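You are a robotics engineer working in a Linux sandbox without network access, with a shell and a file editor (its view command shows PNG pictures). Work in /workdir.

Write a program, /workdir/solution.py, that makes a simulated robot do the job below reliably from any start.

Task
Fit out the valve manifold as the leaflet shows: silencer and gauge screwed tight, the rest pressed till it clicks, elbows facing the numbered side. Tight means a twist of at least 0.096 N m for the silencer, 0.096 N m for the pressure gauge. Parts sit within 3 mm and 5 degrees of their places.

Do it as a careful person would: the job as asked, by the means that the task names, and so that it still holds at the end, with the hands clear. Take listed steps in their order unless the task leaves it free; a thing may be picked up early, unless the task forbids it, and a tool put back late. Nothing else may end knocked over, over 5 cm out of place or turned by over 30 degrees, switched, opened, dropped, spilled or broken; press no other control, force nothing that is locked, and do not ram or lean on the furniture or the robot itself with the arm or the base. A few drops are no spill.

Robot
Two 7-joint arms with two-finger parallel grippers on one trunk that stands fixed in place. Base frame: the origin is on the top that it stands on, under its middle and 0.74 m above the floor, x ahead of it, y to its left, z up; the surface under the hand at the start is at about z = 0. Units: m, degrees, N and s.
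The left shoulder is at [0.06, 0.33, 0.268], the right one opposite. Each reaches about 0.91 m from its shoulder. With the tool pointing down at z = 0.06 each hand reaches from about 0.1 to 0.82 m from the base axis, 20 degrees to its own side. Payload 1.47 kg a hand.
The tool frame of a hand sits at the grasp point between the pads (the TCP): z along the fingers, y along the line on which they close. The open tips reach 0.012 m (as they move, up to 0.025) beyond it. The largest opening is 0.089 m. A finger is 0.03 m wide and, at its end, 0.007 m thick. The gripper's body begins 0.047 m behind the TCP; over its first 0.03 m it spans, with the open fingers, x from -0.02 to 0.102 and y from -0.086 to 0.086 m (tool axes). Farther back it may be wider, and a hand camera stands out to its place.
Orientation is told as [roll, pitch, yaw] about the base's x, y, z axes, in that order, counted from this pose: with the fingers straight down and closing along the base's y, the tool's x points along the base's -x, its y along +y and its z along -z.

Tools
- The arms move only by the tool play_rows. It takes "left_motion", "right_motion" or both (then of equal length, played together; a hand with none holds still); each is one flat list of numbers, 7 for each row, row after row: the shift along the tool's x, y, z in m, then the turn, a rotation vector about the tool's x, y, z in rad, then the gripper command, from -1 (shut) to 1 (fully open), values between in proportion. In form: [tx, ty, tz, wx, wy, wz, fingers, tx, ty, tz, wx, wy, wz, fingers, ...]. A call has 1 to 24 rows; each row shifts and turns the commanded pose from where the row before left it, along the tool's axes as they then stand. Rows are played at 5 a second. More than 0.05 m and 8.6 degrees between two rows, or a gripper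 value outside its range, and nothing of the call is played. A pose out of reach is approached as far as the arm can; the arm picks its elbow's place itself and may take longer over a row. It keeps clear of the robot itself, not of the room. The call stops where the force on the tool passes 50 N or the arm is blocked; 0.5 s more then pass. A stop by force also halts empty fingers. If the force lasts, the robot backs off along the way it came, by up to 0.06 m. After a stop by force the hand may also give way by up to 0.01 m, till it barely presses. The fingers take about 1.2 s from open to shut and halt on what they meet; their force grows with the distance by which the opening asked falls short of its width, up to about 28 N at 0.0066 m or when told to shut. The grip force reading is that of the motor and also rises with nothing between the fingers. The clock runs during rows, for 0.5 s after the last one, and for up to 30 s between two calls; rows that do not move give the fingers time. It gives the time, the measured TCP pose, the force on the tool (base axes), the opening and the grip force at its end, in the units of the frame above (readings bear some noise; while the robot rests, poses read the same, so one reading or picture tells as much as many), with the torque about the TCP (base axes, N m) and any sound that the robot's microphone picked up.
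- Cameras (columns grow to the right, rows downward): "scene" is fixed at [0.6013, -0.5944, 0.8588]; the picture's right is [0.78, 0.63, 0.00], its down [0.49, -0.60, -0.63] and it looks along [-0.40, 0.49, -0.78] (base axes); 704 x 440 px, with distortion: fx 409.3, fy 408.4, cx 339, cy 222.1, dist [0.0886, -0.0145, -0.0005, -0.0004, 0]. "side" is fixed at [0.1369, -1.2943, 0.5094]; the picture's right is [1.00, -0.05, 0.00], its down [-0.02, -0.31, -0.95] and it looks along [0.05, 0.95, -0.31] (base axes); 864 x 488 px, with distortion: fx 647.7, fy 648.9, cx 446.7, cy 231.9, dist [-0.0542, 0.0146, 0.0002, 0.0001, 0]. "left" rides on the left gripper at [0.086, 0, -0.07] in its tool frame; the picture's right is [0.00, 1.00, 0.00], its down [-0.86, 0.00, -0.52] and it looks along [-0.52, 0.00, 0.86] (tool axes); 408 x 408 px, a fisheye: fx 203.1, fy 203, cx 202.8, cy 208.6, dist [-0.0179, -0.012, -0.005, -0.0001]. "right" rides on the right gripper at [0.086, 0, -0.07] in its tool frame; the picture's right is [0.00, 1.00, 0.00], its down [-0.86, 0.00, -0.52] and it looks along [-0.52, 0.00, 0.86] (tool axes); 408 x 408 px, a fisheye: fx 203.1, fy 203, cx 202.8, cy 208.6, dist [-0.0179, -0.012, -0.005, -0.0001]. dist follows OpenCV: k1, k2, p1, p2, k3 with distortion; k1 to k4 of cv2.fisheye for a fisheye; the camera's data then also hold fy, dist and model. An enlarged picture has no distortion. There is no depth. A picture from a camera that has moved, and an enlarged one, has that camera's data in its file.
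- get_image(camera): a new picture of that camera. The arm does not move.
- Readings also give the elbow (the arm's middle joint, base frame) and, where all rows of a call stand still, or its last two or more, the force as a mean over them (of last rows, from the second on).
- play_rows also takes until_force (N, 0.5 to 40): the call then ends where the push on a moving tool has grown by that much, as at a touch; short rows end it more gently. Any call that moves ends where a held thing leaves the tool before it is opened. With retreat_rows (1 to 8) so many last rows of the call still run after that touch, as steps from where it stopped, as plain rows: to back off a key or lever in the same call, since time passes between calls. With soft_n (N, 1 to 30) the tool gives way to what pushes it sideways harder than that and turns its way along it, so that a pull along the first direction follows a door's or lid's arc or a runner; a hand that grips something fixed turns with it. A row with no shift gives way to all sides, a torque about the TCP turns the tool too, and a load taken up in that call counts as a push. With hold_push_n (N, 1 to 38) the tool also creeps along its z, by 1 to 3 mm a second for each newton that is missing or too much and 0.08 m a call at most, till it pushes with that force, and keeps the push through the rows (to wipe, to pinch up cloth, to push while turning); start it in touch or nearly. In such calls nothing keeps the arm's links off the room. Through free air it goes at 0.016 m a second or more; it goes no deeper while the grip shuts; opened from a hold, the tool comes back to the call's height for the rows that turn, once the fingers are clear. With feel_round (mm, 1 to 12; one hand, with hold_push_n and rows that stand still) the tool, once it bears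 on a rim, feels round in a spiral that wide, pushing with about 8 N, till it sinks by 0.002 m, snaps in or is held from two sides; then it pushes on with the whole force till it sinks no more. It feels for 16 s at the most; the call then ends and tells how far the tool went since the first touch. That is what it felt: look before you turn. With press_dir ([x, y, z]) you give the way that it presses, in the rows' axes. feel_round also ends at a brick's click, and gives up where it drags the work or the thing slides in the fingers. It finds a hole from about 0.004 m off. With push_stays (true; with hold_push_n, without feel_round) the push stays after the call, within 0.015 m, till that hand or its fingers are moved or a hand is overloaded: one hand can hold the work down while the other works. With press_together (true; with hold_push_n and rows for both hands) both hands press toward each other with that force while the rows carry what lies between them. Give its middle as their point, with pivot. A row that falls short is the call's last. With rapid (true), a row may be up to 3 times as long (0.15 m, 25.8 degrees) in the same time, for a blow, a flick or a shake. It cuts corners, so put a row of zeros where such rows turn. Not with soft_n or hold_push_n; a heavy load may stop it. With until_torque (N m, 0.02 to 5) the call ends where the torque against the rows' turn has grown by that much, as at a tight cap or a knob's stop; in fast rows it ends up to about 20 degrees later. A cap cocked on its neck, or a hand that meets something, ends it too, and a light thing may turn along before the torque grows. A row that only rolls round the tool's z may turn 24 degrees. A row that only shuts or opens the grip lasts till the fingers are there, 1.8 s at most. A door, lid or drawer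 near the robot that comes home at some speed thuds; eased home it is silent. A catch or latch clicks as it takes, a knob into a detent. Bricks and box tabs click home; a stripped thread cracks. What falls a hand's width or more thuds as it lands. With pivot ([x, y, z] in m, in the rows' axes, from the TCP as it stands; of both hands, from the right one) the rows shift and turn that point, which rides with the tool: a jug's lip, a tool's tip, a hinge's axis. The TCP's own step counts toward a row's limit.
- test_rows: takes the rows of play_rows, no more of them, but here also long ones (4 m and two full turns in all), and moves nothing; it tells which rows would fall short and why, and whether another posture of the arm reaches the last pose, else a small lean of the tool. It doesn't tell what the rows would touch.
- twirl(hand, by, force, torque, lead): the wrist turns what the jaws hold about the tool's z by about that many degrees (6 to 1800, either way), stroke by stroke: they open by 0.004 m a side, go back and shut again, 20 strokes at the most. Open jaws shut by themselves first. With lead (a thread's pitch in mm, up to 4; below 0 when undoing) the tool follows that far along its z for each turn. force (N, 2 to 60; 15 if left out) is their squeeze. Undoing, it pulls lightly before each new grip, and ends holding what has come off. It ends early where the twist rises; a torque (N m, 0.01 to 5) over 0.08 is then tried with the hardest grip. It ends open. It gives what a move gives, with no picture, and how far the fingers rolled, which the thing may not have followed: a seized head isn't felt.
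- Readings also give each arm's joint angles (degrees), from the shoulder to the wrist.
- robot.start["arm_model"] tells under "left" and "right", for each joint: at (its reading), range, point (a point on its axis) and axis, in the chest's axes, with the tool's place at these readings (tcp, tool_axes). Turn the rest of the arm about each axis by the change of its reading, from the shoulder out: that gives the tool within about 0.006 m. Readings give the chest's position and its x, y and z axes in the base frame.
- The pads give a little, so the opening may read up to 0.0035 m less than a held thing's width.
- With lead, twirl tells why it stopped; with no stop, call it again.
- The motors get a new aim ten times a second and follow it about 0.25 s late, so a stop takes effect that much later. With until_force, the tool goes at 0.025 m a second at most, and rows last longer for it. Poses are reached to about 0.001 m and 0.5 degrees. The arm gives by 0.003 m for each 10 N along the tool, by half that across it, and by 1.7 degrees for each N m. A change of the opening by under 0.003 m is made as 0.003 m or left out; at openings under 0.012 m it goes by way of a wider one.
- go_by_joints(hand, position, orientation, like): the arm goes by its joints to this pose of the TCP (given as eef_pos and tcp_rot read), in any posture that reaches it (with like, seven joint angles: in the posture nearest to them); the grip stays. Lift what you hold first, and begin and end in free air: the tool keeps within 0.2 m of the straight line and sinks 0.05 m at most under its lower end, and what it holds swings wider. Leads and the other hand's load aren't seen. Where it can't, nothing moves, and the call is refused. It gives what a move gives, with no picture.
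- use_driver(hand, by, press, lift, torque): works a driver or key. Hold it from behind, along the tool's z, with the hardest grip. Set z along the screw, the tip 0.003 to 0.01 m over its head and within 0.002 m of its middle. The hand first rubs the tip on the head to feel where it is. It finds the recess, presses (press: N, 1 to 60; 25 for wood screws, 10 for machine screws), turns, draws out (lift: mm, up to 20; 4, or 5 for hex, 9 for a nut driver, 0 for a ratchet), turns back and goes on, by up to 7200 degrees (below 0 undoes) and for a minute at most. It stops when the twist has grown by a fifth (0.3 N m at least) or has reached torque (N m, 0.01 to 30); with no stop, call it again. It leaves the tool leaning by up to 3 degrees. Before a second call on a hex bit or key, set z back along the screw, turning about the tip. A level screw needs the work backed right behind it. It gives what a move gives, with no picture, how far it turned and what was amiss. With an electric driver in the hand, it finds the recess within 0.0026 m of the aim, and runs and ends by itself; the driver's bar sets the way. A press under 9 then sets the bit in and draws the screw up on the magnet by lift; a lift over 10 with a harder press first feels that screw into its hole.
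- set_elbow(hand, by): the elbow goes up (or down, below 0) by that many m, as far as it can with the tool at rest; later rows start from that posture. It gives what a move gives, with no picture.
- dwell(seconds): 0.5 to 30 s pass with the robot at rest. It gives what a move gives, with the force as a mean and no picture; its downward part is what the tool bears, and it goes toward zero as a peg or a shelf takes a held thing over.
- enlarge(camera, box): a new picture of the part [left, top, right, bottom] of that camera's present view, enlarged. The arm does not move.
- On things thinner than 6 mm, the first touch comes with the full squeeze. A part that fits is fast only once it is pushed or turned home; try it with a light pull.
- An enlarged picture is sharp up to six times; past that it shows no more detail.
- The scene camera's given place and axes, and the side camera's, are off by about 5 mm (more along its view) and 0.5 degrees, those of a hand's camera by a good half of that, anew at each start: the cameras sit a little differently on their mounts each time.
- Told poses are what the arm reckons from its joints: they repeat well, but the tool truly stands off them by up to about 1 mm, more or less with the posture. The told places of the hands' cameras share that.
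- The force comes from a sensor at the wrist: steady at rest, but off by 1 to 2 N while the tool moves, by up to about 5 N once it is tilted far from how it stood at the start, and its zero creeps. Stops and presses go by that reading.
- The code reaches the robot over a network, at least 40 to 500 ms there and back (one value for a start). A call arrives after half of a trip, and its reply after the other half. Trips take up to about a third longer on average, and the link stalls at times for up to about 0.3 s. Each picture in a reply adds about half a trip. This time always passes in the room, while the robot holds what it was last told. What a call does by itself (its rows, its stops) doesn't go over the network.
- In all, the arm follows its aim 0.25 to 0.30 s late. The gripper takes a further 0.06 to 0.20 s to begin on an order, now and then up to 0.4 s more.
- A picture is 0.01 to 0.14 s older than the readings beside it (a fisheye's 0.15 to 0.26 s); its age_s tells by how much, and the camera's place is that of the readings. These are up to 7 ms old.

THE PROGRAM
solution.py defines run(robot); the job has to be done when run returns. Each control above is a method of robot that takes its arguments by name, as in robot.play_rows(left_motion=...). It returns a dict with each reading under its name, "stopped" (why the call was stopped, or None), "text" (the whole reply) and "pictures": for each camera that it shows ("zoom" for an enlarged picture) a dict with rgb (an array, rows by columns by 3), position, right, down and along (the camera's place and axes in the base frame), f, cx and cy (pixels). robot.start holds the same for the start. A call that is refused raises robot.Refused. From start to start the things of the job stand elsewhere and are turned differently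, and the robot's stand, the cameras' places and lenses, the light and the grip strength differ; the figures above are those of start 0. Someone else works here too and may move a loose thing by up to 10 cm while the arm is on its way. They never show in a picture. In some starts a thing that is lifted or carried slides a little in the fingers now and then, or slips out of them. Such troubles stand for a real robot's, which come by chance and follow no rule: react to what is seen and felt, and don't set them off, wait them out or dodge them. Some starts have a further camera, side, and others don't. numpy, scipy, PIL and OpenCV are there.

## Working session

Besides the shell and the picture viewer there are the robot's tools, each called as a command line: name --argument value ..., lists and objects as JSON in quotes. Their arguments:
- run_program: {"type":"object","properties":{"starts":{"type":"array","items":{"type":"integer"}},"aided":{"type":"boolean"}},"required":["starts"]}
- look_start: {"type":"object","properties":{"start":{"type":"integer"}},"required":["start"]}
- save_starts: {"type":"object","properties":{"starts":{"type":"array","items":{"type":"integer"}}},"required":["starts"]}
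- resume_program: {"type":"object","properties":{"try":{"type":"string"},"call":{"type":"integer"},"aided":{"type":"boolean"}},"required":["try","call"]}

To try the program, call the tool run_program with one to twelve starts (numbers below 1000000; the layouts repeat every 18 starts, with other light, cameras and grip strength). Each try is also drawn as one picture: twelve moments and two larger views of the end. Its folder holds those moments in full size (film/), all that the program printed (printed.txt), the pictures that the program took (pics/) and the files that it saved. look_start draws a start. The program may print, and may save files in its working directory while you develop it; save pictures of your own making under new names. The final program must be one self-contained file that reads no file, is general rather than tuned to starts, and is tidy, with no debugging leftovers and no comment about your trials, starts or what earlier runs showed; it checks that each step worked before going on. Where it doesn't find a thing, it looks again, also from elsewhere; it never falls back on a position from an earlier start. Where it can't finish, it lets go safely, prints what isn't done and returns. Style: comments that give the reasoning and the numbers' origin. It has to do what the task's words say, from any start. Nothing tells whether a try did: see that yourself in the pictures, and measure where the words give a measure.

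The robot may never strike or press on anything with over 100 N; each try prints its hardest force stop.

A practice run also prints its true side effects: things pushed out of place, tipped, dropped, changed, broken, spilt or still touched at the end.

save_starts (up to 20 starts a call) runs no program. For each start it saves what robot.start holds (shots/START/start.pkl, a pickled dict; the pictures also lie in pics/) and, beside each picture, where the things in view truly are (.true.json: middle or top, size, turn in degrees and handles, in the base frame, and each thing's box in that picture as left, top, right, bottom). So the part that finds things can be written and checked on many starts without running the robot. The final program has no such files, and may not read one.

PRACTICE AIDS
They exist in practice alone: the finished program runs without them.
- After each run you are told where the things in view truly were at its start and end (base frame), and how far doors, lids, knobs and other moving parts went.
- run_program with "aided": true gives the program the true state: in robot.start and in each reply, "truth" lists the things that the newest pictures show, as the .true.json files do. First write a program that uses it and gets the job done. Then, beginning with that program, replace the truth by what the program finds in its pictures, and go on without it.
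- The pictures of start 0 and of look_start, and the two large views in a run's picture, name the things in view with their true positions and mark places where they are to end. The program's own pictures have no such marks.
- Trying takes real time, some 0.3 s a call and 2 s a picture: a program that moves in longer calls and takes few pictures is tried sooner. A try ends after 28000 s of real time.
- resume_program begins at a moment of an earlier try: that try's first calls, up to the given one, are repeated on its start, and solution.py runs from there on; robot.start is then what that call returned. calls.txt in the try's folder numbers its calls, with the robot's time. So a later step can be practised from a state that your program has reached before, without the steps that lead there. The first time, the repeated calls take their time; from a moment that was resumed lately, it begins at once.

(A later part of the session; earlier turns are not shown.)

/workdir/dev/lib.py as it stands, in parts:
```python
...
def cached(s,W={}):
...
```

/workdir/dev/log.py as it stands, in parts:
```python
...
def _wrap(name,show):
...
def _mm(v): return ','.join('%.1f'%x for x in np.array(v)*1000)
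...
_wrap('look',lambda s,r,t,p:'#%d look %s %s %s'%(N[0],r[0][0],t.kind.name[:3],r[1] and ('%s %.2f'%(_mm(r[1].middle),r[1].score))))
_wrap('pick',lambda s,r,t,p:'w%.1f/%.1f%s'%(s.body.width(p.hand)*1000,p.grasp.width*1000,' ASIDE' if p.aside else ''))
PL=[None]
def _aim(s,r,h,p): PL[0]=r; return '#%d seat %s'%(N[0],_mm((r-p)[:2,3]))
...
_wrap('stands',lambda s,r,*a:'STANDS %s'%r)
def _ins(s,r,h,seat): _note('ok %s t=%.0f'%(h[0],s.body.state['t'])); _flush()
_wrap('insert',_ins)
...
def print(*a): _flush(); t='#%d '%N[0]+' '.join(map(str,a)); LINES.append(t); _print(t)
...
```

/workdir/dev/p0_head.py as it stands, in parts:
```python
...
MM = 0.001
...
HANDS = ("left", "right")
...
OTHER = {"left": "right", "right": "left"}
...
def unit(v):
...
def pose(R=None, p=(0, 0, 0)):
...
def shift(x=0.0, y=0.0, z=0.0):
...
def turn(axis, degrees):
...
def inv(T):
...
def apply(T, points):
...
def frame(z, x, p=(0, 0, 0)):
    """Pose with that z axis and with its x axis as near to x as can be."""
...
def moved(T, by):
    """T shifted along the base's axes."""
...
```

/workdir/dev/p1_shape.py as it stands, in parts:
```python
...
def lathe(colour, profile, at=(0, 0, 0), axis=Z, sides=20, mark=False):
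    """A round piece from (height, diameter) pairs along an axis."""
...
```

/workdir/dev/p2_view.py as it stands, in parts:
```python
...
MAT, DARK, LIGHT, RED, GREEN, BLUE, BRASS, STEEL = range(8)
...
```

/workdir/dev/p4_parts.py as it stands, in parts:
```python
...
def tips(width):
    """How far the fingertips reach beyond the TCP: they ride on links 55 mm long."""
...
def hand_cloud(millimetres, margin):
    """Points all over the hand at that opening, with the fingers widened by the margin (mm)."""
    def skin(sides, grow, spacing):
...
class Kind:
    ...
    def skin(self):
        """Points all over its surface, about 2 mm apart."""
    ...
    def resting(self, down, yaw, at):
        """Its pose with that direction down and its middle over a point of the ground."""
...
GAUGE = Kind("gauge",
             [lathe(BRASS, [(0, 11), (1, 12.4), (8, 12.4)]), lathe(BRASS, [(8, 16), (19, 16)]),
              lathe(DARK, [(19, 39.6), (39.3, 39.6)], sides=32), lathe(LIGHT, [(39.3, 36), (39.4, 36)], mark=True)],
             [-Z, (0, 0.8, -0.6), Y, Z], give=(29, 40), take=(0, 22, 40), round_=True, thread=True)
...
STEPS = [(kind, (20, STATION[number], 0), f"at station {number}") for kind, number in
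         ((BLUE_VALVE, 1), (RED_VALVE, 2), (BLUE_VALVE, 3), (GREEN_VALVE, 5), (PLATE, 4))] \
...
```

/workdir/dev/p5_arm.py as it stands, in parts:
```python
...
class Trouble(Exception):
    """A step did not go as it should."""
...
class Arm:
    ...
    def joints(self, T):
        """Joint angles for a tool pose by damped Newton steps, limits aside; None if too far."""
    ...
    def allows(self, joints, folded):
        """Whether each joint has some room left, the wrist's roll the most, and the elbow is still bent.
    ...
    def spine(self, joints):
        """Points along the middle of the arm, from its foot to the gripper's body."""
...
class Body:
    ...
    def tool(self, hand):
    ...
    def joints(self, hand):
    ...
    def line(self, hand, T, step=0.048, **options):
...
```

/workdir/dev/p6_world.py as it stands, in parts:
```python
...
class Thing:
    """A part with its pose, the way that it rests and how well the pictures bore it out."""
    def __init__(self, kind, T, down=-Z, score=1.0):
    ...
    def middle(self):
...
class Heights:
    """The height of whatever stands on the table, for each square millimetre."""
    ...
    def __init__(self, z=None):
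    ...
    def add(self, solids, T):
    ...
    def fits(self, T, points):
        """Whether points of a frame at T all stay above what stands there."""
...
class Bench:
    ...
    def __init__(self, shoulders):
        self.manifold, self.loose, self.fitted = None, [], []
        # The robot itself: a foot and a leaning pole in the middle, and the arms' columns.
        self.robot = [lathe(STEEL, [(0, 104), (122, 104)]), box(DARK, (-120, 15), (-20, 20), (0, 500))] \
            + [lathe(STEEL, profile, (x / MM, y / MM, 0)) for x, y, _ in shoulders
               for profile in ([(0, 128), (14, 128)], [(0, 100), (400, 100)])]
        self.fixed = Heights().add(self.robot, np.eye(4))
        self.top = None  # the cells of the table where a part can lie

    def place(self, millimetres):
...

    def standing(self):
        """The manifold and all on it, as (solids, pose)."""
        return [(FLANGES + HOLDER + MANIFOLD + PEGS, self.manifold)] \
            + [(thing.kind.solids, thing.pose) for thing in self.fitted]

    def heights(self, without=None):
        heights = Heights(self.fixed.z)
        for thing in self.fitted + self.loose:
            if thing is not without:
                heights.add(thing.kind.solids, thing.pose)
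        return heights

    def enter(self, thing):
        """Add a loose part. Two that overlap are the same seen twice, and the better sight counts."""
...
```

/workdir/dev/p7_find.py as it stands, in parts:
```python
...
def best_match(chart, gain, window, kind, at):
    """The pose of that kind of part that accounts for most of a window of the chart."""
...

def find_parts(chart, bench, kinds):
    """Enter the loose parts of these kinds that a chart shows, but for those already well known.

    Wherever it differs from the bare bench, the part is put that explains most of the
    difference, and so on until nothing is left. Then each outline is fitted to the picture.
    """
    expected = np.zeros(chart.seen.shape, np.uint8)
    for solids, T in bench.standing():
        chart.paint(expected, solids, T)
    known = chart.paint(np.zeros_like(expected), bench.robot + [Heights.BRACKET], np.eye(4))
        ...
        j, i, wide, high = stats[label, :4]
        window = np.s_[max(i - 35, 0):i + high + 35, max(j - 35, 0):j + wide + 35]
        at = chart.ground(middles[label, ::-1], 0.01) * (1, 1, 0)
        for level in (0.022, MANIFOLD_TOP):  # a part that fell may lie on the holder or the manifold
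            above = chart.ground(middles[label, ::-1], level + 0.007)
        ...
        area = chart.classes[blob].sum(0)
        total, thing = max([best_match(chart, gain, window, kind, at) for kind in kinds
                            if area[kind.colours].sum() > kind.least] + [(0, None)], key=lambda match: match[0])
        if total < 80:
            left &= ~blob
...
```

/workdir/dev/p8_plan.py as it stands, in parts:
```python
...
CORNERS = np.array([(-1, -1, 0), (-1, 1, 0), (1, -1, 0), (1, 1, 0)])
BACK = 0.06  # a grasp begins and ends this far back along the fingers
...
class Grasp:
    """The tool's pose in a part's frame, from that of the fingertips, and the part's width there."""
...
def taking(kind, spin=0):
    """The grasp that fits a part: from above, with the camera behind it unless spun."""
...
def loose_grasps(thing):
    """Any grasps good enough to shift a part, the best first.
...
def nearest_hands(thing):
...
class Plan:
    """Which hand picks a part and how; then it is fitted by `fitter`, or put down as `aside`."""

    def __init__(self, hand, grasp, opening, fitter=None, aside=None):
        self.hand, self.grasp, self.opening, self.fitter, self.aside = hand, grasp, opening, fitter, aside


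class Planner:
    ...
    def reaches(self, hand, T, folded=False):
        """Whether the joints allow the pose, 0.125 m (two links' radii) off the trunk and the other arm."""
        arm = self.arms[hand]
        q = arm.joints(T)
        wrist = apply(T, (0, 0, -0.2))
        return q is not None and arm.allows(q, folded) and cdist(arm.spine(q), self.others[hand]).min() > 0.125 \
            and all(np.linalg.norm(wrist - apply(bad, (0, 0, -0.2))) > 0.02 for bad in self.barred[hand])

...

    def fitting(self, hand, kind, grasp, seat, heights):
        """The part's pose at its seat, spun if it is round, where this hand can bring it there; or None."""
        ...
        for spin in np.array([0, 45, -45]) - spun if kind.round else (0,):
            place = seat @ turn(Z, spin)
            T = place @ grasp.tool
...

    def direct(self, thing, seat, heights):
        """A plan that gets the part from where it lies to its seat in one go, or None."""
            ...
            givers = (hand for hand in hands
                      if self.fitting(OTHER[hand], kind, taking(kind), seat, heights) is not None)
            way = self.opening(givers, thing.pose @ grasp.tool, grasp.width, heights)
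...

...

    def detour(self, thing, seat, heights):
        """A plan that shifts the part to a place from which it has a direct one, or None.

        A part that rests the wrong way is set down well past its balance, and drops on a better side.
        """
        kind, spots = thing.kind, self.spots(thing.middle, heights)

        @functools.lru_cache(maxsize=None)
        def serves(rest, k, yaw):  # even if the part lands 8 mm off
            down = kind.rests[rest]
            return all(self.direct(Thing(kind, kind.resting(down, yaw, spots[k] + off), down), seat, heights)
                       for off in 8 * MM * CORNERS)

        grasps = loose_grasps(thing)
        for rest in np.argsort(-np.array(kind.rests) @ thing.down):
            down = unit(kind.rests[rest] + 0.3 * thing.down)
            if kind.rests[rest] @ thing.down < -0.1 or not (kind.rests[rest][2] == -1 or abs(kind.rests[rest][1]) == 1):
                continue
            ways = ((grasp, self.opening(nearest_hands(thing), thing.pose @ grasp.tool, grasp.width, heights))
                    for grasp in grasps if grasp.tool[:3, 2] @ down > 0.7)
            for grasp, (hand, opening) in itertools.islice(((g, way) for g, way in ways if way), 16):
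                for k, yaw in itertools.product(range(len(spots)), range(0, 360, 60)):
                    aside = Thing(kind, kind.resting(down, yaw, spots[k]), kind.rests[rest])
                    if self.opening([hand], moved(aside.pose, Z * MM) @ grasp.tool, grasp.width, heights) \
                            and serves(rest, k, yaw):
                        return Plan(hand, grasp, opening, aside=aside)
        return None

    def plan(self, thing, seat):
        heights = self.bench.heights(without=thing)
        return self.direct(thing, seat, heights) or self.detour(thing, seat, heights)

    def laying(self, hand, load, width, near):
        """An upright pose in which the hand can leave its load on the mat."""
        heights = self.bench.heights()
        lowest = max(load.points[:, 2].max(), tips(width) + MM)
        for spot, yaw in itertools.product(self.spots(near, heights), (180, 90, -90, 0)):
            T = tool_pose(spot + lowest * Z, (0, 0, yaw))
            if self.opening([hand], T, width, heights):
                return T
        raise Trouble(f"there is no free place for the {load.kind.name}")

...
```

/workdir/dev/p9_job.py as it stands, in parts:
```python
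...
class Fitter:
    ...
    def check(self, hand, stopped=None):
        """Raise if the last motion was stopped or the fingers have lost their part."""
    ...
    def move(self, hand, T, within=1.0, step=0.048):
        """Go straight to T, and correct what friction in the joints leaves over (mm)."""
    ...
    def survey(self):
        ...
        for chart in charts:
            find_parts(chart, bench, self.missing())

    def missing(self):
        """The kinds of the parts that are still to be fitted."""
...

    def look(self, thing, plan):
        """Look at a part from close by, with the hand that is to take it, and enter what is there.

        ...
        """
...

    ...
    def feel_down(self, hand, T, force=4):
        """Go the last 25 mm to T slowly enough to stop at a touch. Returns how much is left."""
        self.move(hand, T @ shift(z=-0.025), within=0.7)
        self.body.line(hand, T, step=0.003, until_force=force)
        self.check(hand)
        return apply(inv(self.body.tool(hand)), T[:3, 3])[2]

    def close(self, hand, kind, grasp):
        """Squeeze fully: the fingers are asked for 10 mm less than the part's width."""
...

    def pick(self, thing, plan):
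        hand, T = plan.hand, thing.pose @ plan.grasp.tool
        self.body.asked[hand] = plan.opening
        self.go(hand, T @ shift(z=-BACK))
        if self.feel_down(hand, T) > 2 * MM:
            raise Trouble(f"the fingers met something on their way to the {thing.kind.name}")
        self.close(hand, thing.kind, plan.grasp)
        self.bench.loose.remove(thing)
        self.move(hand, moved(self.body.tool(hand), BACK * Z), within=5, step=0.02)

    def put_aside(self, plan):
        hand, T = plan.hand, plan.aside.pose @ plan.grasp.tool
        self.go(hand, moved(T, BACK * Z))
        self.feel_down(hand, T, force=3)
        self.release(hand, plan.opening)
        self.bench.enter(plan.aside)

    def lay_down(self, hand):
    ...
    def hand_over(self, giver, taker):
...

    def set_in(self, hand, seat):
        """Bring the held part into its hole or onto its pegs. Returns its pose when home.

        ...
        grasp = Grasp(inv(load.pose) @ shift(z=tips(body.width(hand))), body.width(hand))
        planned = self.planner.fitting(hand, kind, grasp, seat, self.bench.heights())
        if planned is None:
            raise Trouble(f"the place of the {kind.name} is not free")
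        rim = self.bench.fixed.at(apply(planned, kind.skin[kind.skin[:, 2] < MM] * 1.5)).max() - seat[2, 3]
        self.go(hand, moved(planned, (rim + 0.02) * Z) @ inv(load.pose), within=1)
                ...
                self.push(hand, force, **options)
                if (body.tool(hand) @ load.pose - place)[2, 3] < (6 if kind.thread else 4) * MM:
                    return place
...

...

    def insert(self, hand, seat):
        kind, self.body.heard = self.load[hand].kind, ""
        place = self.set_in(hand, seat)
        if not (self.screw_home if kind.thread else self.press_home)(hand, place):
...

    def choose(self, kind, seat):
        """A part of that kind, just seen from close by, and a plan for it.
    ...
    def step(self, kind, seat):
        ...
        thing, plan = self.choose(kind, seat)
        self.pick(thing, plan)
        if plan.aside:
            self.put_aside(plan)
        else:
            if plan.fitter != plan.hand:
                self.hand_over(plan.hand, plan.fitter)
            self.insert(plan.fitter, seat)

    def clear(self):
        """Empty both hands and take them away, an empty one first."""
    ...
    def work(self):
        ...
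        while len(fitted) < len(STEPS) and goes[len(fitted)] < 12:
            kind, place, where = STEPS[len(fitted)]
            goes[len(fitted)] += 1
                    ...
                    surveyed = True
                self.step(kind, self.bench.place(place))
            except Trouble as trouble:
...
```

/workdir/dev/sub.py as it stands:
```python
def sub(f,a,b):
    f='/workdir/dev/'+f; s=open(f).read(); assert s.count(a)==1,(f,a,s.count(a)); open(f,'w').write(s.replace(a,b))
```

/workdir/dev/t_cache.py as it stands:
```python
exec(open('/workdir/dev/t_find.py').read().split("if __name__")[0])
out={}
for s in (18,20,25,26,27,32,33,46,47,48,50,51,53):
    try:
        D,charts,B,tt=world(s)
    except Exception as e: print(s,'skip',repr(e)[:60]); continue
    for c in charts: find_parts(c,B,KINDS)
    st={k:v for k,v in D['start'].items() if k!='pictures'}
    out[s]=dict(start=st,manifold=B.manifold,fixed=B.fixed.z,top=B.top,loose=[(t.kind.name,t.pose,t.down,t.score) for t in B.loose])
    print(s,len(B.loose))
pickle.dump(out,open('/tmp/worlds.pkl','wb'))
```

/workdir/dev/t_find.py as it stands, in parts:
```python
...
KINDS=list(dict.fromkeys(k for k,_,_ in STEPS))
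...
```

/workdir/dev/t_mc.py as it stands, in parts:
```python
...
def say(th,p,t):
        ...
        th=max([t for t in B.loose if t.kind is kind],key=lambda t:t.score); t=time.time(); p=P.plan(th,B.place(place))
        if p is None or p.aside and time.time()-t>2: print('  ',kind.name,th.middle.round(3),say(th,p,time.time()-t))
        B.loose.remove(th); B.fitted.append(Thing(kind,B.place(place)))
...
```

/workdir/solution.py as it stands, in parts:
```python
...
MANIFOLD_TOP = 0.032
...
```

```bash
cd /workdir/dev; python3 - <<'E'
exec(open('sub.py').read())
sub('p6_world.py','''        self.fixed = Heights().add(self.robot, np.eye(4))
''','''        # The controller keeps a hand some 25 mm off the columns.
        self.fixed = Heights().add(self.robot + [lathe(STEEL, [(0, 150), (400, 150)], (x / MM, y / MM, 0))
                                                 for x, y, _ in shoulders], np.eye(4))
''')
s=open('p8_plan.py').read()
a=s.index("    def detour("); b=s.index("    def laying(")
s=s[:a]+'''    def detour(self, thing, seat, heights):
        """A plan that lifts the part to a place from which it has a direct one, or None.

        A part that rests the wrong way is set down well past its balance, and drops on a better side.
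        """
        kind, spots, grasps = thing.kind, self.spots(thing.middle, heights), loose_grasps(thing)

        @functools.lru_cache(maxsize=None)
        def serves(rest, k, yaw):  # even if the part lands 8 mm off
            down = np.array(rest)
            return all(self.direct(Thing(kind, kind.resting(down, yaw, spots[k] + off), down), seat, heights)
                       for off in 8 * MM * CORNERS)

        handy = [rest for rest in kind.rests if (rest[2] == -1 or abs(rest[1]) == 1) and rest @ thing.down > -0.1]
        for rest in sorted(handy, key=lambda rest: -rest @ thing.down):
            down = unit(rest + 0.3 * thing.down)
            level, bare = kind.resting(down, 0, np.array((0.5, 0, MM))), Heights()
            ways = ((grasp, self.opening(nearest_hands(thing), thing.pose @ grasp.tool, grasp.width, heights))
                    for grasp in grasps if bare.fits(level @ grasp.tool, hand_cloud(round(grasp.width / MM) + 6, 1)))
            for grasp, (hand, opening) in itertools.islice(((g, way) for g, way in ways if way), 16):
                for k, yaw in itertools.product(range(len(spots)), range(0, 360, 45)):
                    aside = Thing(kind, kind.resting(down, yaw, spots[k]), rest)
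                    if self.opening([hand], moved(aside.pose, Z * MM) @ grasp.tool, grasp.width, heights) \\
                            and serves(tuple(rest), k, yaw):
                        return Plan(hand, grasp, opening, aside=aside)
        return None

    def shove(self, thing, heights):
        """A plan that pushes a part with shut fingers out of a corner, to where it has most room; or None."""
        points = thing.points
        ways = [far * turn(Z, heading)[:3, 0] for heading in range(0, 360, 15) for far in (0.03, 0.06, 0.09)]
        room = np.minimum(self.room(thing.middle + np.array(ways), heights), 0.05)
        tip = hand_cloud(0, 0)[hand_cloud(0, 0)[:, 2] > tips(0) - 0.026]
        for k in np.argsort(np.linalg.norm(ways, axis=1) / 10 - room):
            way, ahead = ways[k], unit(ways[k])
            core = np.linspace(thing.middle, thing.middle + way, 20)[:, None] + 6 * MM * CORNERS
            if room[k] < 0.015 or not heights.fits(np.eye(4), core.reshape(-1, 3)):
                continue
            for lean, spin, lift in itertools.product((0, 15, 30, -15), (90, -90, 0, 180, 45, -45, 135, -135), (2, 7)):
                T = frame(-Z, ahead) @ turn(Z, spin) @ turn(Y, lean)
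                T = moved(T, thing.middle * (1, 1, 0) - apply(T, (0, 0, tips(0))) * (1, 1, 0))
                fingers = apply(T, tip)
                T = moved(T, ahead * ((points @ ahead).min() - (fingers @ ahead).max() - 2 * MM)
                          + Z * (points[:, 2].min() - fingers[:, 2].min() + lift * MM))
                for hand in nearest_hands(thing):
                    if all(self.opening([hand], moved(T, way * part), 0, heights) for part in (0, 0.3, 0.6, 1)):
                        return Plan(hand, Grasp(inv(thing.pose) @ T @ shift(z=tips(0)), 0), 0,
                                    aside=Thing(thing.kind, moved(thing.pose, way), thing.down))
        return None

    def plan(self, thing, seat):
        heights = self.bench.heights(without=thing)
        return self.direct(thing, seat, heights) or self.detour(thing, seat, heights) or self.shove(thing, heights)

'''+s[b:]
s=s.replace('''    """Which hand picks a part and how; then it is fitted by `fitter`, or put down as `aside`."""''',
'''    """Which hand picks a part and how; then it is fitted by `fitter`, or put down as `aside`.

    With an opening of 0 the part is not picked, but pushed there.
    """''')
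open('p8_plan.py','w').write(s)
sub('p9_job.py','''        if self.feel_down(hand, T) > 2 * MM:
            raise Trouble(f"the fingers met something on their way to the {thing.kind.name}")
        self.close(hand, thing.kind, plan.grasp)
        self.bench.loose.remove(thing)
        self.move(hand, moved(self.body.tool(hand), BACK * Z), within=5, step=0.02)
''','''        if self.feel_down(hand, T) > 2 * MM:
            raise Trouble(f"the fingers met something on their way to the {thing.kind.name}")
        self.bench.loose.remove(thing)

    def pick(self, thing, plan):
        self.close(plan.hand, thing.kind, plan.grasp)
        self.move(plan.hand, self.body.tool(plan.hand) @ shift(z=-BACK), within=5, step=0.02)

    def shove(self, plan):
        self.body.line(plan.hand, plan.aside.pose @ plan.grasp.tool, step=0.005, until_force=8)
        self.move(plan.hand, self.body.tool(plan.hand) @ shift(z=-BACK), within=5)
        self.bench.enter(plan.aside)
''')
sub('p9_job.py','''    def pick(self, thing, plan):
        hand, T''','''    def reach_for(self, thing, plan):
        hand, T''')
sub('p9_job.py','''        self.pick(thing, plan)
        if plan.aside:
            self.put_aside(plan)
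        else:
            if plan.fitter != plan.hand:
                self.hand_over(plan.hand, plan.fitter)
            self.insert(plan.fitter, seat)
''','''        self.reach_for(thing, plan)
        if not plan.opening:
            return self.shove(plan)
        self.pick(thing, plan)
        if plan.aside:
            return self.put_aside(plan)
        if plan.fitter != plan.hand:
            self.hand_over(plan.hand, plan.fitter)
        return self.insert(plan.fitter, seat)
''')
sub('p9_job.py','''        self.body.line(hand, T, step=0.003, until_force=force)
        self.check(hand)
        return apply(inv(self.body.tool(hand)), T[:3, 3])[2]
''','''        touched = self.body.line(hand, T, step=0.003, until_force=force)
        self.check(hand)
        left = apply(inv(self.body.tool(hand)), T[:3, 3])[2]
        if left > 2 * MM and not touched:
            self.planner.barred[hand].append(T)
        return left
''')
sub('p9_job.py',"(6 if kind.thread else 4) * MM","(6 if kind.thread else 4.5) * MM")
sub('log.py',"PL=[None]","_wrap('shove',lambda s,r,p:'SHOVE to %s'%_mm(p.aside.middle))\nPL=[None]")
E
python3 t_cache.py >/dev/null; sed -i 's/if p is None or p.aside and time.time()-t>2/if p is None or p.aside and (time.time()-t>4 or not p.opening)/' t_mc.py; python3 t_mc.py
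```

```text
== 18 0
== 46 10
== 47 11
   silencer [ 0.151 -0.276  0.01 ] left w0/0 lean 15 (array([ 0.15, -0.31,  0.01]), array([0., 1., 0.])) 2.3s
== 48 12
== 50 14
   elbow [ 0.251 -0.126  0.007] right w0/0 lean 0 (array([ 0.16, -0.13,  0.01]), array([0., 1., 0.])) 1.1s
== 51 15
== 53 17
blue valve [-0.4  0.   0.9] left w0/0 lean 0 (array([0.45, 0.3 , 0.02]), array([-0.4,  0. ,  0.9])) 0.7s
blue valve [-0.4  0.   0.9] right w0/0 lean 30 (array([ 0.23, -0.45,  0.02]), array([-0.4,  0. ,  0.9])) 1.4s
blue valve [1. 0. 0.] left w46/58 lean 0 (array([0.48, 0.48, 0.02]), array([0., 1., 0.])) 1.1s
blue valve [1. 0. 0.] right w46/58 lean 15 (array([ 0.4 , -0.48,  0.02]), array([0., 1., 0.])) 0.9s
blue valve [-1. -0. -0.] left w46/58 lean 0 (array([0.48, 0.48, 0.02]), array([0., 1., 0.])) 1.0s
blue valve [-1. -0. -0.] right w46/58 lean 15 (array([ 0.4 , -0.48,  0.02]), array([-0., -1., -0.])) 1.2s
blanking plate [0. 0. 1.] left w72/84 lean 15 (array([0.42, 0.3 , 0.01]), array([0., 1., 0.])) 0.7s
blanking plate [0. 0. 1.] right w72/84 lean 15 (array([ 0.46, -0.4 ,  0.01]), array([-0., -1., -0.])) 0.7s
stopper [0. 0. 1.] left w15/27 lean 15 (array([0.42, 0.3 , 0.01]), array([0., 1., 0.])) 0.5s
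stopper [0. 0. 1.] right w15/24 lean 30 (array([ 0.2 , -0.36,  0.01]), array([0., 1., 0.])) 1.2s
silencer [0. 0. 1.] left w17/29 lean 15 (array([0.42, 0.3 , 0.01]), array([0., 1., 0.])) 0.6s
silencer [0. 0. 1.] right w16/25 lean 30 (array([ 0.28, -0.5 ,  0.01]), array([0., 1., 0.])) 1.3s
gauge [ 0.   0.8 -0.6] left w40/52 lean 53 None 0.0s
gauge [ 0.   0.8 -0.6] right w40/52 lean 15 (array([ 0.3 , -0.48,  0.02]), array([0., 1., 0.])) 0.8s
gauge [0. 0. 1.] left w40/52 lean 15 (array([0.42, 0.3 , 0.02]), array([0., 1., 0.])) 0.7s
gauge [0. 0. 1.] right w40/52 lean 30 (array([ 0.28, -0.5 ,  0.02]), array([0., 1., 0.])) 1.4s
```

```bash
cd /workdir/dev; python3 - <<'E'
exec(open('sub.py').read())
s=open('p8_plan.py').read()
a=s.index("    def shove("); b=s.index("    def plan(")
s=s[:a]+'''    def shove(self, thing, heights):
        """A plan that pushes a part with shut fingers out of a corner, to where it has more room; or None."""
        ways = [far * turn(Z, heading)[:3, 0] for heading in range(0, 360, 15) for far in (0.03, 0.06, 0.09)]
        *room, now = np.minimum(self.room(thing.middle + np.array(ways + [0 * X]), heights), 0.05)
        points = thing.points
        tip = hand_cloud(0, 0)[hand_cloud(0, 0)[:, 2] > tips(0) - 0.01]
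        for k in np.argsort(np.linalg.norm(ways, axis=1) / 10 - room):
            way, ahead = ways[k], unit(ways[k])
            core = np.linspace(thing.middle, thing.middle + way, 20)[:, None] + 6 * MM * CORNERS
            if room[k] < now + 4 * MM or not heights.fits(np.eye(4), core.reshape(-1, 3)):
                continue
            for across, lean, spin, lift in itertools.product((0, 8, -8), (0, 15, 30, -15),
                                                              (90, -90, 0, 180, 45, -45, 135, -135), (2, 7)):
                T = frame(-Z, ahead) @ turn(Z, spin) @ turn(Y, lean)
                T = moved(T, thing.middle + across * MM * np.cross(Z, ahead) - apply(T, (0, 0, tips(0))))
                fingers = apply(T, tip)
                T = moved(T, ahead * ((points @ ahead).min() - (fingers @ ahead).max() - 3 * MM)
                          + Z * (points[:, 2].min() - fingers[:, 2].min() + lift * MM))
                for hand in nearest_hands(thing):
                    if all(self.opening([hand], moved(T, way * part), 0, heights) for part in (0, 0.3, 0.6, 1)):
                        return Plan(hand, Grasp(inv(thing.pose) @ T @ shift(z=tips(0)), 0), 0,
                                    aside=Thing(thing.kind, moved(thing.pose, way), thing.down))
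        return None

'''+s[b:]
s=s.replace('''                    for grasp in grasps if bare.fits(level @ grasp.tool, hand_cloud(round(grasp.width / MM) + 6, 1)))''',
'''                    for grasp in grasps if grasp.tool[:3, 2] @ down > 0.5
                    and bare.fits(level @ grasp.tool, hand_cloud(round(grasp.width / MM) + 6, 1)))''')
open('p8_plan.py','w').write(s)
E
cat > t_np.py <<'E'
exec(open('/workdir/dev/t_mc.py').read().split('if __name')[0])
rng=np.random.default_rng(0)
for s,name,at in ((47,'silencer',(0.151,-0.276)),(50,'elbow',(0.251,-0.126)),(53,'stopper',(0.092,0.026))):
  for rep in range(3):
    B,P=cached(s); th=min(B.loose,key=lambda t:np.linalg.norm(t.middle[:2]-at))
    k=[i for i,(kk,_,_) in enumerate(STEPS) if kk is th.kind][-1]
    B.fitted=[Thing(kk,B.place(p)) for kk,p,_ in STEPS[:k]]; B.loose=[t for t in B.loose if t.kind in [kk for kk,_,_ in STEPS[k+1:]]]+[th]
    th.pose=moved(th.pose,rng.normal(0,0.0015,3)*(1,1,0))
    for _ in range(3):
        t=time.time(); p=P.plan(th,B.place(STEPS[k][1])); print(s,name,th.middle.round(3),say(th,p,time.time()-t))
        if not p or not p.aside: break
        B.loose.remove(th); th=p.aside; B.loose.append(th)
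E
python3 t_np.py
```

```text
47 silencer [ 0.152 -0.276  0.01 ] NO PLAN 2.9s
47 silencer [ 0.151 -0.276  0.01 ] NO PLAN 2.8s
47 silencer [ 0.153 -0.274  0.01 ] NO PLAN 2.4s
50 elbow [ 0.25  -0.127  0.007] right w0/0 lean 0 (array([ 0.16, -0.15,  0.01]), array([0., 1., 0.])) 0.8s
50 elbow [ 0.163 -0.151  0.007] right w8/20 lean 0 None 0.0s
50 elbow [ 0.248 -0.127  0.007] right w0/0 lean 0 (array([ 0.16, -0.15,  0.01]), array([0., 1., 0.])) 1.2s
50 elbow [ 0.161 -0.15   0.007] right w8/20 lean 0 None 0.0s
50 elbow [ 0.25  -0.127  0.007] right w0/0 lean 0 (array([ 0.16, -0.15,  0.01]), array([0., 1., 0.])) 0.6s
50 elbow [ 0.163 -0.15   0.007] right w8/20 lean 0 None 0.0s
53 stopper [0.093 0.028 0.007] left w21/30 lean 45 (array([0.4 , 0.18, 0.01]), array([0., 1., 0.])) 0.8s
53 stopper [0.4   0.18  0.007] left w8/20 lean 0 None 0.0s
53 stopper [0.094 0.025 0.007] left w21/30 lean 45 (array([ 0.42, -0.08,  0.01]), array([0., 1., 0.])) 0.7s
53 stopper [ 0.42  -0.08   0.007] right w8/20 lean 0 None 0.0s
53 stopper [0.094 0.026 0.007] left w21/30 lean 45 (array([0.4 , 0.18, 0.01]), array([0., 1., 0.])) 0.7s
53 stopper [0.4   0.18  0.007] left w8/20 lean 0 None 0.0s
```

```bash
cd /workdir/dev; cat > t_np2.py <<'E'
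exec(open('/workdir/dev/t_mc.py').read().split('if __name')[0])
B,P=cached(47); th=min(B.loose,key=lambda t:np.linalg.norm(t.middle[:2]-(0.151,-0.276)))
B.fitted=[Thing(kk,B.place(p)) for kk,p,_ in STEPS[:10]]; g=[t for t in B.loose if t.kind is GAUGE]
print([a.shoulder.round(3) for a in P.arms.values()], P.arms['left'].range.round())
for loose in (g,[]):
    B.loose=loose; H=B.heights()
    print('room',P.room(np.array([th.middle]+[th.middle+0.06*turn(Z,h)[:3,0] for h in (90,105,120,135)]),H).round(3), say(th,P.plan(th,B.place(STEPS[10][1])),0))
B.loose=g; H=B.heights(); points=th.points; tip=hand_cloud(0,0)[hand_cloud(0,0)[:,2]>tips(0)-0.01]
for heading in (105,120):
  ahead=turn(Z,heading)[:3,0]
  for across,lean,spin in itertools.product((0,-8),(15,30,45),(-90,-135)):
    T=frame(-Z,ahead)@turn(Z,-spin)@turn(Y,lean)
    T=moved(T,th.middle+across*MM*np.cross(Z,ahead)-apply(T,(0,0,tips(0)))); f=apply(T,tip)
    T=moved(T,ahead*((points@ahead).min()-(f@ahead).max()-3*MM)+Z*(points[:,2].min()-f[:,2].min()+7*MM))
    C=hand_cloud(6,1); p=apply(T,C); m=p[:,2]<H.at(p); a=P.arms['left']; q=a.joints(T); qr=P.arms['right'].joints(T)
    print(heading,across,lean,spin,T[:2,0].round(1),apply(T,(0,0,tips(0)))[:2].round(3),'hit',set(H.at(p[m]).astype(float).round(3).tolist()) if m.sum()<500 else 'many',q is not None and (q.round(),cdist(a.spine(q),P.others['left']).min().round(3)),qr is not None and qr[3].round())
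E
python3 t_np2.py | cut -c1-200 | sed 's/np.float64//g'
```

```text
[array([0.06 , 0.33 , 0.268]), array([ 0.06 , -0.33 ,  0.268])] [[-175.  175.]
 [-116.  118.]
 [-175.  175.]
 [  -3.  181.]
 [-175.  175.]
 [ -95.  178.]
 [-175.  175.]]
room [0.031 0.03  0.046 0.047 0.034] NO PLAN 0.0s
room [0.031 0.03  0.046 0.047 0.034] NO PLAN 0.0s
105 0 15 -90 [0.9 0.3] [ 0.161 -0.312] hit {0.4} (array([ 86.,  51.,   0.,  74., -17.,  59., 111.]), (0.058)) False
105 0 15 -135 [ 0.8 -0.5] [ 0.163 -0.32 ] hit {0.4} (array([ 84.,  44.,   0.,  89., -19.,  40.,  68.]), (0.075)) False
105 0 30 -90 [0.8 0.2] [ 0.161 -0.312] hit many (array([ 91.,  57.,   0.,  65., -31.,  70., 120.]), (0.017)) 195.0
105 0 30 -135 [ 0.8 -0.4] [ 0.163 -0.321] hit {0.4} (array([ 87.,  41.,   0.,  96., -48.,  35.,  95.]), (0.061)) False
105 0 45 -90 [0.7 0.2] [ 0.161 -0.312] hit many (array([ 96.,  66.,   0.,  52., -41.,  84., 125.]), (0.014)) False
105 0 45 -135 [ 0.6 -0.4] [ 0.163 -0.32 ] hit {0.4} (array([ 91.,  42.,   0.,  99., -74.,  40., 120.]), (0.064)) 196.0
105 -8 15 -90 [0.9 0.3] [ 0.169 -0.31 ] hit {0.039, 0.4} (array([ 85.,  51.,   0.,  75., -17.,  59., 110.]), (0.066)) False
105 -8 15 -135 [ 0.8 -0.5] [ 0.171 -0.318] hit {0.039, 0.4} (array([ 84.,  43.,   0.,  90., -19.,  39.,  68.]), (0.082)) False
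105 -8 30 -90 [0.8 0.2] [ 0.169 -0.31 ] hit {0.4, 0.039} (array([ 91.,  56.,   0.,  67., -31.,  69., 120.]), (0.023)) 196.0
105 -8 30 -135 [ 0.8 -0.4] [ 0.171 -0.319] hit {0.039, 0.4} (array([ 86.,  41.,   0.,  97., -48.,  34.,  95.]), (0.068)) False
105 -8 45 -90 [0.7 0.2] [ 0.169 -0.31 ] hit many (array([ 96.,  65.,   0.,  54., -42.,  82., 125.]), (0.009)) False
105 -8 45 -135 [ 0.6 -0.4] [ 0.171 -0.318] hit {0.039, 0.4} (array([ 90.,  41.,   0., 100., -74.,  39., 121.]), (0.068)) 197.0
120 0 15 -90 [0.8 0.5] [ 0.171 -0.309] hit {0.039, 0.4} (array([ 85.,  54.,   0.,  67., -15.,  66., 122.]), (0.068)) False
120 0 15 -135 [ 0.9 -0.3] [ 0.175 -0.317] hit {0.039, 0.4} (array([ 84.,  46.,   0.,  85., -20.,  46.,  83.]), (0.079)) False
120 0 30 -90 [0.8 0.4] [ 0.171 -0.309] hit {0.4, 0.039} (array([ 90.,  66.,   0.,  47., -26.,  83., 127.]), (0.024)) False
120 0 30 -135 [ 0.8 -0.2] [ 0.175 -0.317] hit {0.039, 0.4} (array([ 88.,  45.,   0.,  89., -42.,  45., 103.]), (0.054)) False
120 0 45 -90 [0.6 0.4] [ 0.171 -0.309] hit {0.4, 0.039} False False
120 0 45 -135 [ 0.7 -0.2] [ 0.175 -0.317] hit {0.039, 0.4} (array([ 93.,  47.,   0.,  90., -61.,  52., 121.]), (0.043)) False
120 -8 15 -90 [0.8 0.5] [ 0.178 -0.305] hit {0.032, 0.4, 0.039} (array([ 84.,  53.,   0.,  69., -15.,  65., 122.]), (0.075)) False
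120 -8 15 -135 [ 0.9 -0.3] [ 0.182 -0.313] hit {0.039, 0.4} (array([ 83.,  45.,   0.,  86., -20.,  45.,  82.]), (0.086)) False
120 -8 30 -90 [0.8 0.4] [ 0.178 -0.305] hit {0.032, 0.4, 0.039} (array([ 90.,  65.,   0.,  50., -26.,  82., 127.]), (0.03)) False
120 -8 30 -135 [ 0.8 -0.2] [ 0.182 -0.313] hit {0.039, 0.4} (array([ 87.,  44.,   0.,  90., -43.,  45., 103.]), (0.062)) False
120 -8 45 -90 [0.6 0.4] [ 0.178 -0.305] hit {0.4, 0.039} False False
120 -8 45 -135 [ 0.7 -0.2] [ 0.182 -0.313] hit {0.039, 0.4} (array([ 92.,  46.,   0.,  91., -62.,  51., 121.]), (0.049)) False
```

```bash
cd /workdir/dev; cat > t_np2.py <<'E'
exec(open('/workdir/dev/t_mc.py').read().split('if __name')[0])
B,P=cached(47); th=min(B.loose,key=lambda t:np.linalg.norm(t.middle[:2]-(0.151,-0.276)))
B.fitted=[Thing(kk,B.place(p)) for kk,p,_ in STEPS[:10]]; g=[t for t in B.loose if t.kind is GAUGE]
rng=np.random.default_rng(0)
# random search for any grasp with the pads on opposite sides
for loose in (g,[]):
    B.loose=loose; H=B.heights(); skin=th.points; ax=th.pose[:3,2]; found=[]
    for it in range(40000):
        spin,lean,roll=rng.uniform(0,360),rng.uniform(-35,55),rng.uniform(-30,30)
        R=frame(-Z,X)@turn(Z,spin)@turn(X,roll)@turn(Y,lean)
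        if R[:3,2]@unit((0.86,0.51,0))>-0.2: continue
        R[:3,3]=th.middle*(1,1,0)+rng.uniform((-.02,-.02,.002),(.02,.02,.016))
        x,y,z=(apply(inv(R),skin[::3])/MM).T; sure=(np.abs(x)<13)&(z<-2); maybe=(np.abs(x)<17)&(z<0.5)
        if sure.sum()<10 or np.ptp(y[maybe])-np.ptp(y[sure])>1: continue
        lo,hi=y[maybe].min(),y[maybe].max(); w=(hi-lo)*MM; T=R@shift(0,(lo+hi)/2*MM,-tips(w))
        if not H.fits(T,hand_cloud(round(w/MM)+6,1)): continue
        way=P.opening(HANDS,T,w,H)
        if way: found.append((round(np.degrees(np.arccos(abs(T[:3,1]@ax)))),round(spin),round(lean),round(roll),round(w/MM),way[0][0],(R[:3,3]/MM).round().astype(int).tolist()))
    print(len(found)); found.sort()
    for f in found[::max(1,len(found)//12)]: print('  ',f)
E
python3 t_np2.py
```

```text
0
1
   (47, 358, -25, -4, 34, 'l', [149, -257, 10])
```

```bash
cd /workdir/dev; sed -i 's/(0, 8, -8), (0, 15, 30, -15),/(0, 8, -8), (0, -15, -23, 15, 30),/' p8_plan.py; cat > t_np2.py <<'E'
exec(open('/workdir/dev/t_mc.py').read().split('if __name')[0])
rng=np.random.default_rng(0)
for rep in range(4):
  for keep in (1,0):
    B,P=cached(47); th=min(B.loose,key=lambda t:np.linalg.norm(t.middle[:2]-(0.151,-0.276)))
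    B.fitted=[Thing(kk,B.place(p)) for kk,p,_ in STEPS[:10]]; B.loose=[t for t in B.loose if t.kind is GAUGE and keep]+[th]
    th.pose=moved(th.pose,rng.normal(0,0.0015,3)*(1,1,0))
    for _ in range(3):
        t=time.time(); p=P.plan(th,B.place(STEPS[10][1])); print(keep,th.middle.round(3),say(th,p,time.time()-t),p and apply(th.pose@p.grasp.tool,(0,0,.024)).round(3),p and (th.pose@p.grasp.tool)[:3,0].round(1))
        if not p or not p.aside: break
        B.loose.remove(th); th=p.aside; B.loose.append(th)
g=[t for t in cached(47)[0].loose if t.kind is GAUGE][0]; B.loose.append(g); print(say(g,P.detour(g,B.place(STEPS[11][1]),B.heights(without=g)),0))
E
python3 t_np2.py
```

```text
1 [ 0.152 -0.276  0.01 ] NO PLAN 3.1s None None
0 [ 0.151 -0.276  0.01 ] left w0/0 lean 23 (array([ 0.14, -0.25,  0.01]), array([0., 1., 0.])) 2.4s [ 0.154 -0.315  0.009] [ 0.9  0.2 -0.4]
0 [ 0.144 -0.247  0.01 ] NO PLAN 3.2s None None
1 [ 0.153 -0.274  0.01 ] NO PLAN 2.7s None None
0 [ 0.149 -0.277  0.01 ] left w0/0 lean 23 (array([ 0.14, -0.25,  0.01]), array([0., 1., 0.])) 2.4s [ 0.159 -0.313  0.014] [ 0.9  0.2 -0.4]
0 [ 0.142 -0.248  0.01 ] NO PLAN 3.8s None None
1 [ 0.148 -0.276  0.01 ] NO PLAN 3.9s None None
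0 [ 0.15  -0.276  0.01 ] left w0/0 lean 23 (array([ 0.14, -0.25,  0.01]), array([0., 1., 0.])) 2.7s [ 0.16  -0.313  0.014] [ 0.9  0.2 -0.4]
0 [ 0.142 -0.247  0.01 ] NO PLAN 3.7s None None
1 [ 0.152 -0.274  0.01 ] NO PLAN 2.9s None None
0 [ 0.153 -0.277  0.01 ] left w0/0 lean 23 (array([ 0.15, -0.25,  0.01]), array([0., 1., 0.])) 2.2s [ 0.155 -0.315  0.009] [ 0.9  0.2 -0.4]
0 [ 0.146 -0.248  0.01 ] NO PLAN 3.4s None None
left w40/46 lean 15 (array([ 0.38, -0.3 ,  0.02]), array([-0., -0., -1.])) 0.0s
```

```bash
cd /workdir/dev; python3 - <<'E'
exec(open('sub.py').read())
sub('p6_world.py','''        # The controller keeps a hand some 25 mm off the columns.
        self.fixed = Heights().add(self.robot + [lathe(STEEL, [(0, 150), (400, 150)], (x / MM, y / MM, 0))
                                                 for x, y, _ in shoulders], np.eye(4))
''','''        self.fixed = Heights().add(self.robot, np.eye(4))
''')
sub('p8_plan.py','''        """Whether the joints allow the pose, 0.125 m (two links' radii) off the trunk and the other arm."""
        arm = self.arms[hand]
        q = arm.joints(T)
        wrist = apply(T, (0, 0, -0.2))
        return q is not None and arm.allows(q, folded) and cdist(arm.spine(q), self.others[hand]).min() > 0.125 \\
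''','''        """Whether the joints allow the pose, and the controller will find it clear of the robot itself.

        That takes 0.125 m (two links' radii) from the trunk and the other arm, and room for open fingers.
        """
        arm, others = self.arms[hand], self.others[hand]
        q = arm.joints(T)
        wrist, knuckles = apply(T, (0, 0, -0.2)), apply(T, [(0, 0.09, -0.045), (0, -0.09, -0.045)])
        return q is not None and arm.allows(q, folded) and cdist(arm.spine(q), others).min() > 0.125 \\
            and cdist(knuckles[:, :2], [self.arms[OTHER[hand]].shoulder[:2]]).min() > 0.058 \\
''')
sub('p8_plan.py',"(0, -15, -23, 15, 30)","(0, -12, -22, 15, 30)")
E
python3 t_cache.py >/dev/null; python3 t_np2.py
```

```text
1 [ 0.152 -0.276  0.01 ] NO PLAN 3.5s None None
0 [ 0.151 -0.276  0.01 ] left w0/0 lean 12 (array([ 0.12, -0.22,  0.01]), array([0., 1., 0.])) 1.0s [ 0.171 -0.31   0.011] [ 0.8  0.5 -0.2]
0 [ 0.121 -0.224  0.01 ] left w44/56 lean 15 (array([ 0.38, -0.22,  0.01]), array([0., 1., 0.])) 1.2s [ 0.116 -0.231  0.005] [ 0.6  0.7 -0.3]
0 [ 0.38 -0.22  0.01] right w18/30 lean 0 None 0.0s [ 0.395 -0.235  0.002] [ 0.7 -0.7  0. ]
1 [ 0.153 -0.274  0.01 ] NO PLAN 3.9s None None
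0 [ 0.149 -0.277  0.01 ] left w0/0 lean 12 (array([ 0.12, -0.22,  0.01]), array([0., 1., 0.])) 1.0s [ 0.169 -0.31   0.011] [ 0.8  0.5 -0.2]
0 [ 0.119 -0.225  0.01 ] left w44/56 lean 15 (array([ 0.38, -0.22,  0.01]), array([0., 1., 0.])) 1.2s [ 0.114 -0.231  0.005] [ 0.6  0.7 -0.3]
0 [ 0.38 -0.22  0.01] right w18/30 lean 0 None 0.0s [ 0.395 -0.235  0.002] [ 0.7 -0.7  0. ]
1 [ 0.148 -0.276  0.01 ] NO PLAN 3.3s None None
0 [ 0.15  -0.276  0.01 ] left w0/0 lean 12 (array([ 0.12, -0.22,  0.01]), array([0., 1., 0.])) 0.9s [ 0.17  -0.31   0.011] [ 0.8  0.5 -0.2]
0 [ 0.12  -0.224  0.01 ] left w44/56 lean 15 (array([ 0.38, -0.22,  0.01]), array([0., 1., 0.])) 1.3s [ 0.115 -0.231  0.005] [ 0.6  0.7 -0.3]
0 [ 0.38 -0.22  0.01] right w18/30 lean 0 None 0.0s [ 0.395 -0.235  0.002] [ 0.7 -0.7  0. ]
1 [ 0.152 -0.274  0.01 ] NO PLAN 3.7s None None
0 [ 0.153 -0.277  0.01 ] left w0/0 lean 12 (array([ 0.13, -0.19,  0.01]), array([0., 1., 0.])) 2.7s [ 0.163 -0.313  0.011] [ 0.9  0.3 -0.2]
0 [ 0.13 -0.19  0.01] left w45/54 lean 0 (array([ 0.38, -0.18,  0.01]), array([0., 1., 0.])) 0.4s [ 0.136 -0.186  0.001] [-0.8 -0.6 -0. ]
0 [ 0.38 -0.18  0.01] right w18/30 lean 0 None 0.0s [ 0.38  -0.201  0.002] [ 0. -1.  0.]
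left w40/46 lean 0 (array([ 0.38, -0.3 ,  0.02]), array([-0., -0., -1.])) 0.0s
```

```bash
cd /workdir/dev; python3 - <<'E'
exec(open('sub.py').read())
import re
sub('p6_world.py','''    def standing(self):''','''    def seat(self, kind):
        """The place that the next part of this kind is to have."""
        return next(self.place(place) for other, place, _ in STEPS[len(self.fitted):] if other is kind)

    def missing(self):
        """The kinds of the parts that are still to be fitted."""
        return list(dict.fromkeys(kind for kind, _, _ in STEPS[len(self.fitted):]))

    def standing(self):''')
sub('p6_world.py','''    def heights(self, without=None):''','''    def heights(self, *without):''')
sub('p6_world.py','''            if thing is not without:''','''            if thing not in without:''')
sub('p7_find.py','def find_parts(chart, bench, kinds):','def find_parts(chart, bench):')
sub('p7_find.py','Enter the loose parts of these kinds that a chart shows','Enter the loose parts that a chart shows')
sub('p7_find.py','''        total, thing = max([best_match(chart, gain, window, kind, at) for kind in kinds
''','''        total, thing = max([best_match(chart, gain, window, kind, at) for kind in bench.missing()
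''')
s=open('p8_plan.py').read()
s=s.replace('grasp, seat, heights','grasp, heights').replace('taking(kind), seat, heights','taking(kind), heights').replace('thing, seat, heights','thing, heights').replace('down), seat, heights','down), heights')
s=s.replace('place = seat @ turn(Z, spin)','place = self.bench.seat(kind) @ turn(Z, spin)')
s=s.replace('return Plan(','return Plan(thing, ')
s=s.replace('''    def __init__(self, hand, grasp, opening, fitter=None, aside=None):
        self.hand, self.grasp, self.opening, self.fitter, self.aside = hand, grasp, opening, fitter, aside''','''    def __init__(self, thing, hand, grasp, opening, fitter=None, aside=None):
        self.thing, self.hand, self.grasp, self.opening = thing, hand, grasp, opening
        self.fitter, self.aside = fitter, aside''')
a=s.index("    def plan("); b=s.index("    def laying(")
s=s[:a]+'''    def plan(self, thing):
        """The next thing to do about a part, which may be to lift a neighbour out of its way; or None."""
        def any_plan(heights):
            return self.direct(thing, heights) or self.detour(thing, heights) or self.shove(thing, heights)

        bench = self.bench
        plan = any_plan(bench.heights(thing))
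        for other in bench.loose:
            if plan is None and 0 < np.linalg.norm(other.middle - thing.middle) < 0.12 \\
                    and any_plan(bench.heights(thing, other)):
                plan = self.detour(other, bench.heights(other))
        return plan

'''+s[b:]
open('p8_plan.py','w').write(s)
s=open('p9_job.py').read()
a=s.index("    def missing("); b=s.index("    def look(")
s=s[:a]+s[b:]
s=s.replace('find_parts(chart, bench, self.missing())','find_parts(chart, bench)')
a=s.index("    def choose("); b=s.index("    def clear(")
s=s[:a]+'''    def choose(self, kind):
        """A plan for a part of that kind, made after a close look by the hand that is to act.

        A part that has fallen on the manifold comes first, since it is in the way of the others.
        """
        hand, seen, looked = None, None, []
        for looks in range(8):
            things = sorted((thing for thing in self.bench.loose if thing.kind is kind),
                            key=lambda thing: (thing is not seen, thing.middle[2] < MANIFOLD_TOP, -thing.score))
            plan = next(filter(None, map(self.planner.plan, things)), None)
            if plan and plan.thing is seen and (plan.hand == hand or looks > 1):
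                return plan
            thing = plan.thing if plan else next((thing for thing in things if thing not in looked), None)
            if thing is None:
                break
            hand, seen = self.look(thing, plan)
            if seen is None and thing.score > 0.3:  # a poorer sight may have been a shadow
                raise Trouble(f"the {thing.kind.name} is not where it was")
            looked.append(seen)
        raise Trouble(f"no {kind.name} is found that a hand can take")

    def step(self, kind):
        """One go at a step: it ends with the part fitted, or shifted to where it can be taken."""
        plan = self.choose(kind)
        self.reach_for(plan)
        if not plan.opening:
            return self.shove(plan)
        self.pick(plan)
        if plan.aside:
            return self.put_aside(plan)
        if plan.fitter != plan.hand:
            self.hand_over(plan.hand, plan.fitter)
        return self.insert(plan.fitter)

'''+s[b:]
s=s.replace('''    def reach_for(self, thing, plan):
        hand, T = plan.hand, thing.pose @ plan.grasp.tool''','''    def reach_for(self, plan):
        hand, thing, T = plan.hand, plan.thing, plan.thing.pose @ plan.grasp.tool''')
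s=s.replace('''    def pick(self, thing, plan):
        self.close(plan.hand, thing.kind, plan.grasp)''','''    def pick(self, plan):
        self.close(plan.hand, plan.thing.kind, plan.grasp)''')
s=s.replace('def set_in(self, hand, seat)','def set_in(self, hand)').replace('def insert(self, hand, seat)','def insert(self, hand)').replace('self.set_in(hand, seat)','self.set_in(hand)')
s=s.replace('grasp, seat, self.bench.heights()','grasp, self.bench.heights()').replace('.max() - seat[2, 3]','.max() - planned[2, 3]')
s=s.replace('kind, place, where = STEPS[len(fitted)]','kind, _, where = STEPS[len(fitted)]').replace('self.step(kind, self.bench.place(place))','self.step(kind)')
open('p9_job.py','w').write(s)
sub('log.py',"lambda s,r,t,p:'w%.1f","lambda s,r,p:'w%.1f"); sub('log.py',"def _ins(s,r,h,seat)","def _ins(s,r,h)")
sub('t_cache.py','find_parts(c,B,KINDS)','find_parts(c,B)')
E
cat > t_mc.py <<'E'
exec(open('/workdir/dev/lib.py').read())
np.set_printoptions(suppress=True,linewidth=150)
def say(p):
    if p is None: return 'NO PLAN'
    T=p.thing.pose@p.grasp.tool
    return '%s %s %s w%.0f/%.0f lean %.0f %s'%(p.thing.kind.name[:3],p.thing.middle[:2].round(3),p.hand[0],p.grasp.width*1000,p.opening*1000,np.degrees(np.arccos(-T[2,2].clip(-1,1))),p.aside and p.aside.middle[:2].round(2))
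def chain(B,P,kind):
    out=[]
    for _ in range(6):
        th=max([t for t in B.loose if t.kind is kind],key=lambda t:t.score); p=P.plan(th); out.append(say(p))
        B.loose.remove(p.thing if p else th)
        if not p or not p.aside: break
        B.loose.append(p.aside)
    B.fitted.append(Thing(kind,B.seat(kind))); return out
if __name__=='__main__':
  for s in (18,46,47,48,50,51,53):
    B,P=cached(s); print('==',s,s%18)
    for kind,place,where in STEPS:
        t=time.time(); o=chain(B,P,kind)
        if len(o)>2 or 'NO PLAN' in o or 'w0/' in o[0] or time.time()-t>4: print('  ',' > '.join(o),'%.1fs'%(time.time()-t))
E
python3 t_mc.py; ./build.sh log.py; python3 -m pyflakes ../solution.py 2>&1 | head
```

```text
== 18 0
== 46 10
== 47 11
   gau [ 0.197 -0.335] l w40/46 lean 0 [ 0.38 -0.3 ] > sil [ 0.151 -0.276] l w0/0 lean 22 [ 0.11 -0.2 ] > sil [ 0.106 -0.198] l w45/57 lean 15 [ 0.38 -0.2 ] > sil [ 0.38 -0.2 ] r w18/30 lean 0 None 12.6s
== 48 12
== 50 14
   elb [ 0.251 -0.126] l w0/0 lean 12 [ 0.16 -0.15] > elb [ 0.164 -0.15 ] r w8/20 lean 0 None 1.3s
== 51 15
== 53 17
1668 ../solution.py
python3.13: No module named pyflakes
```

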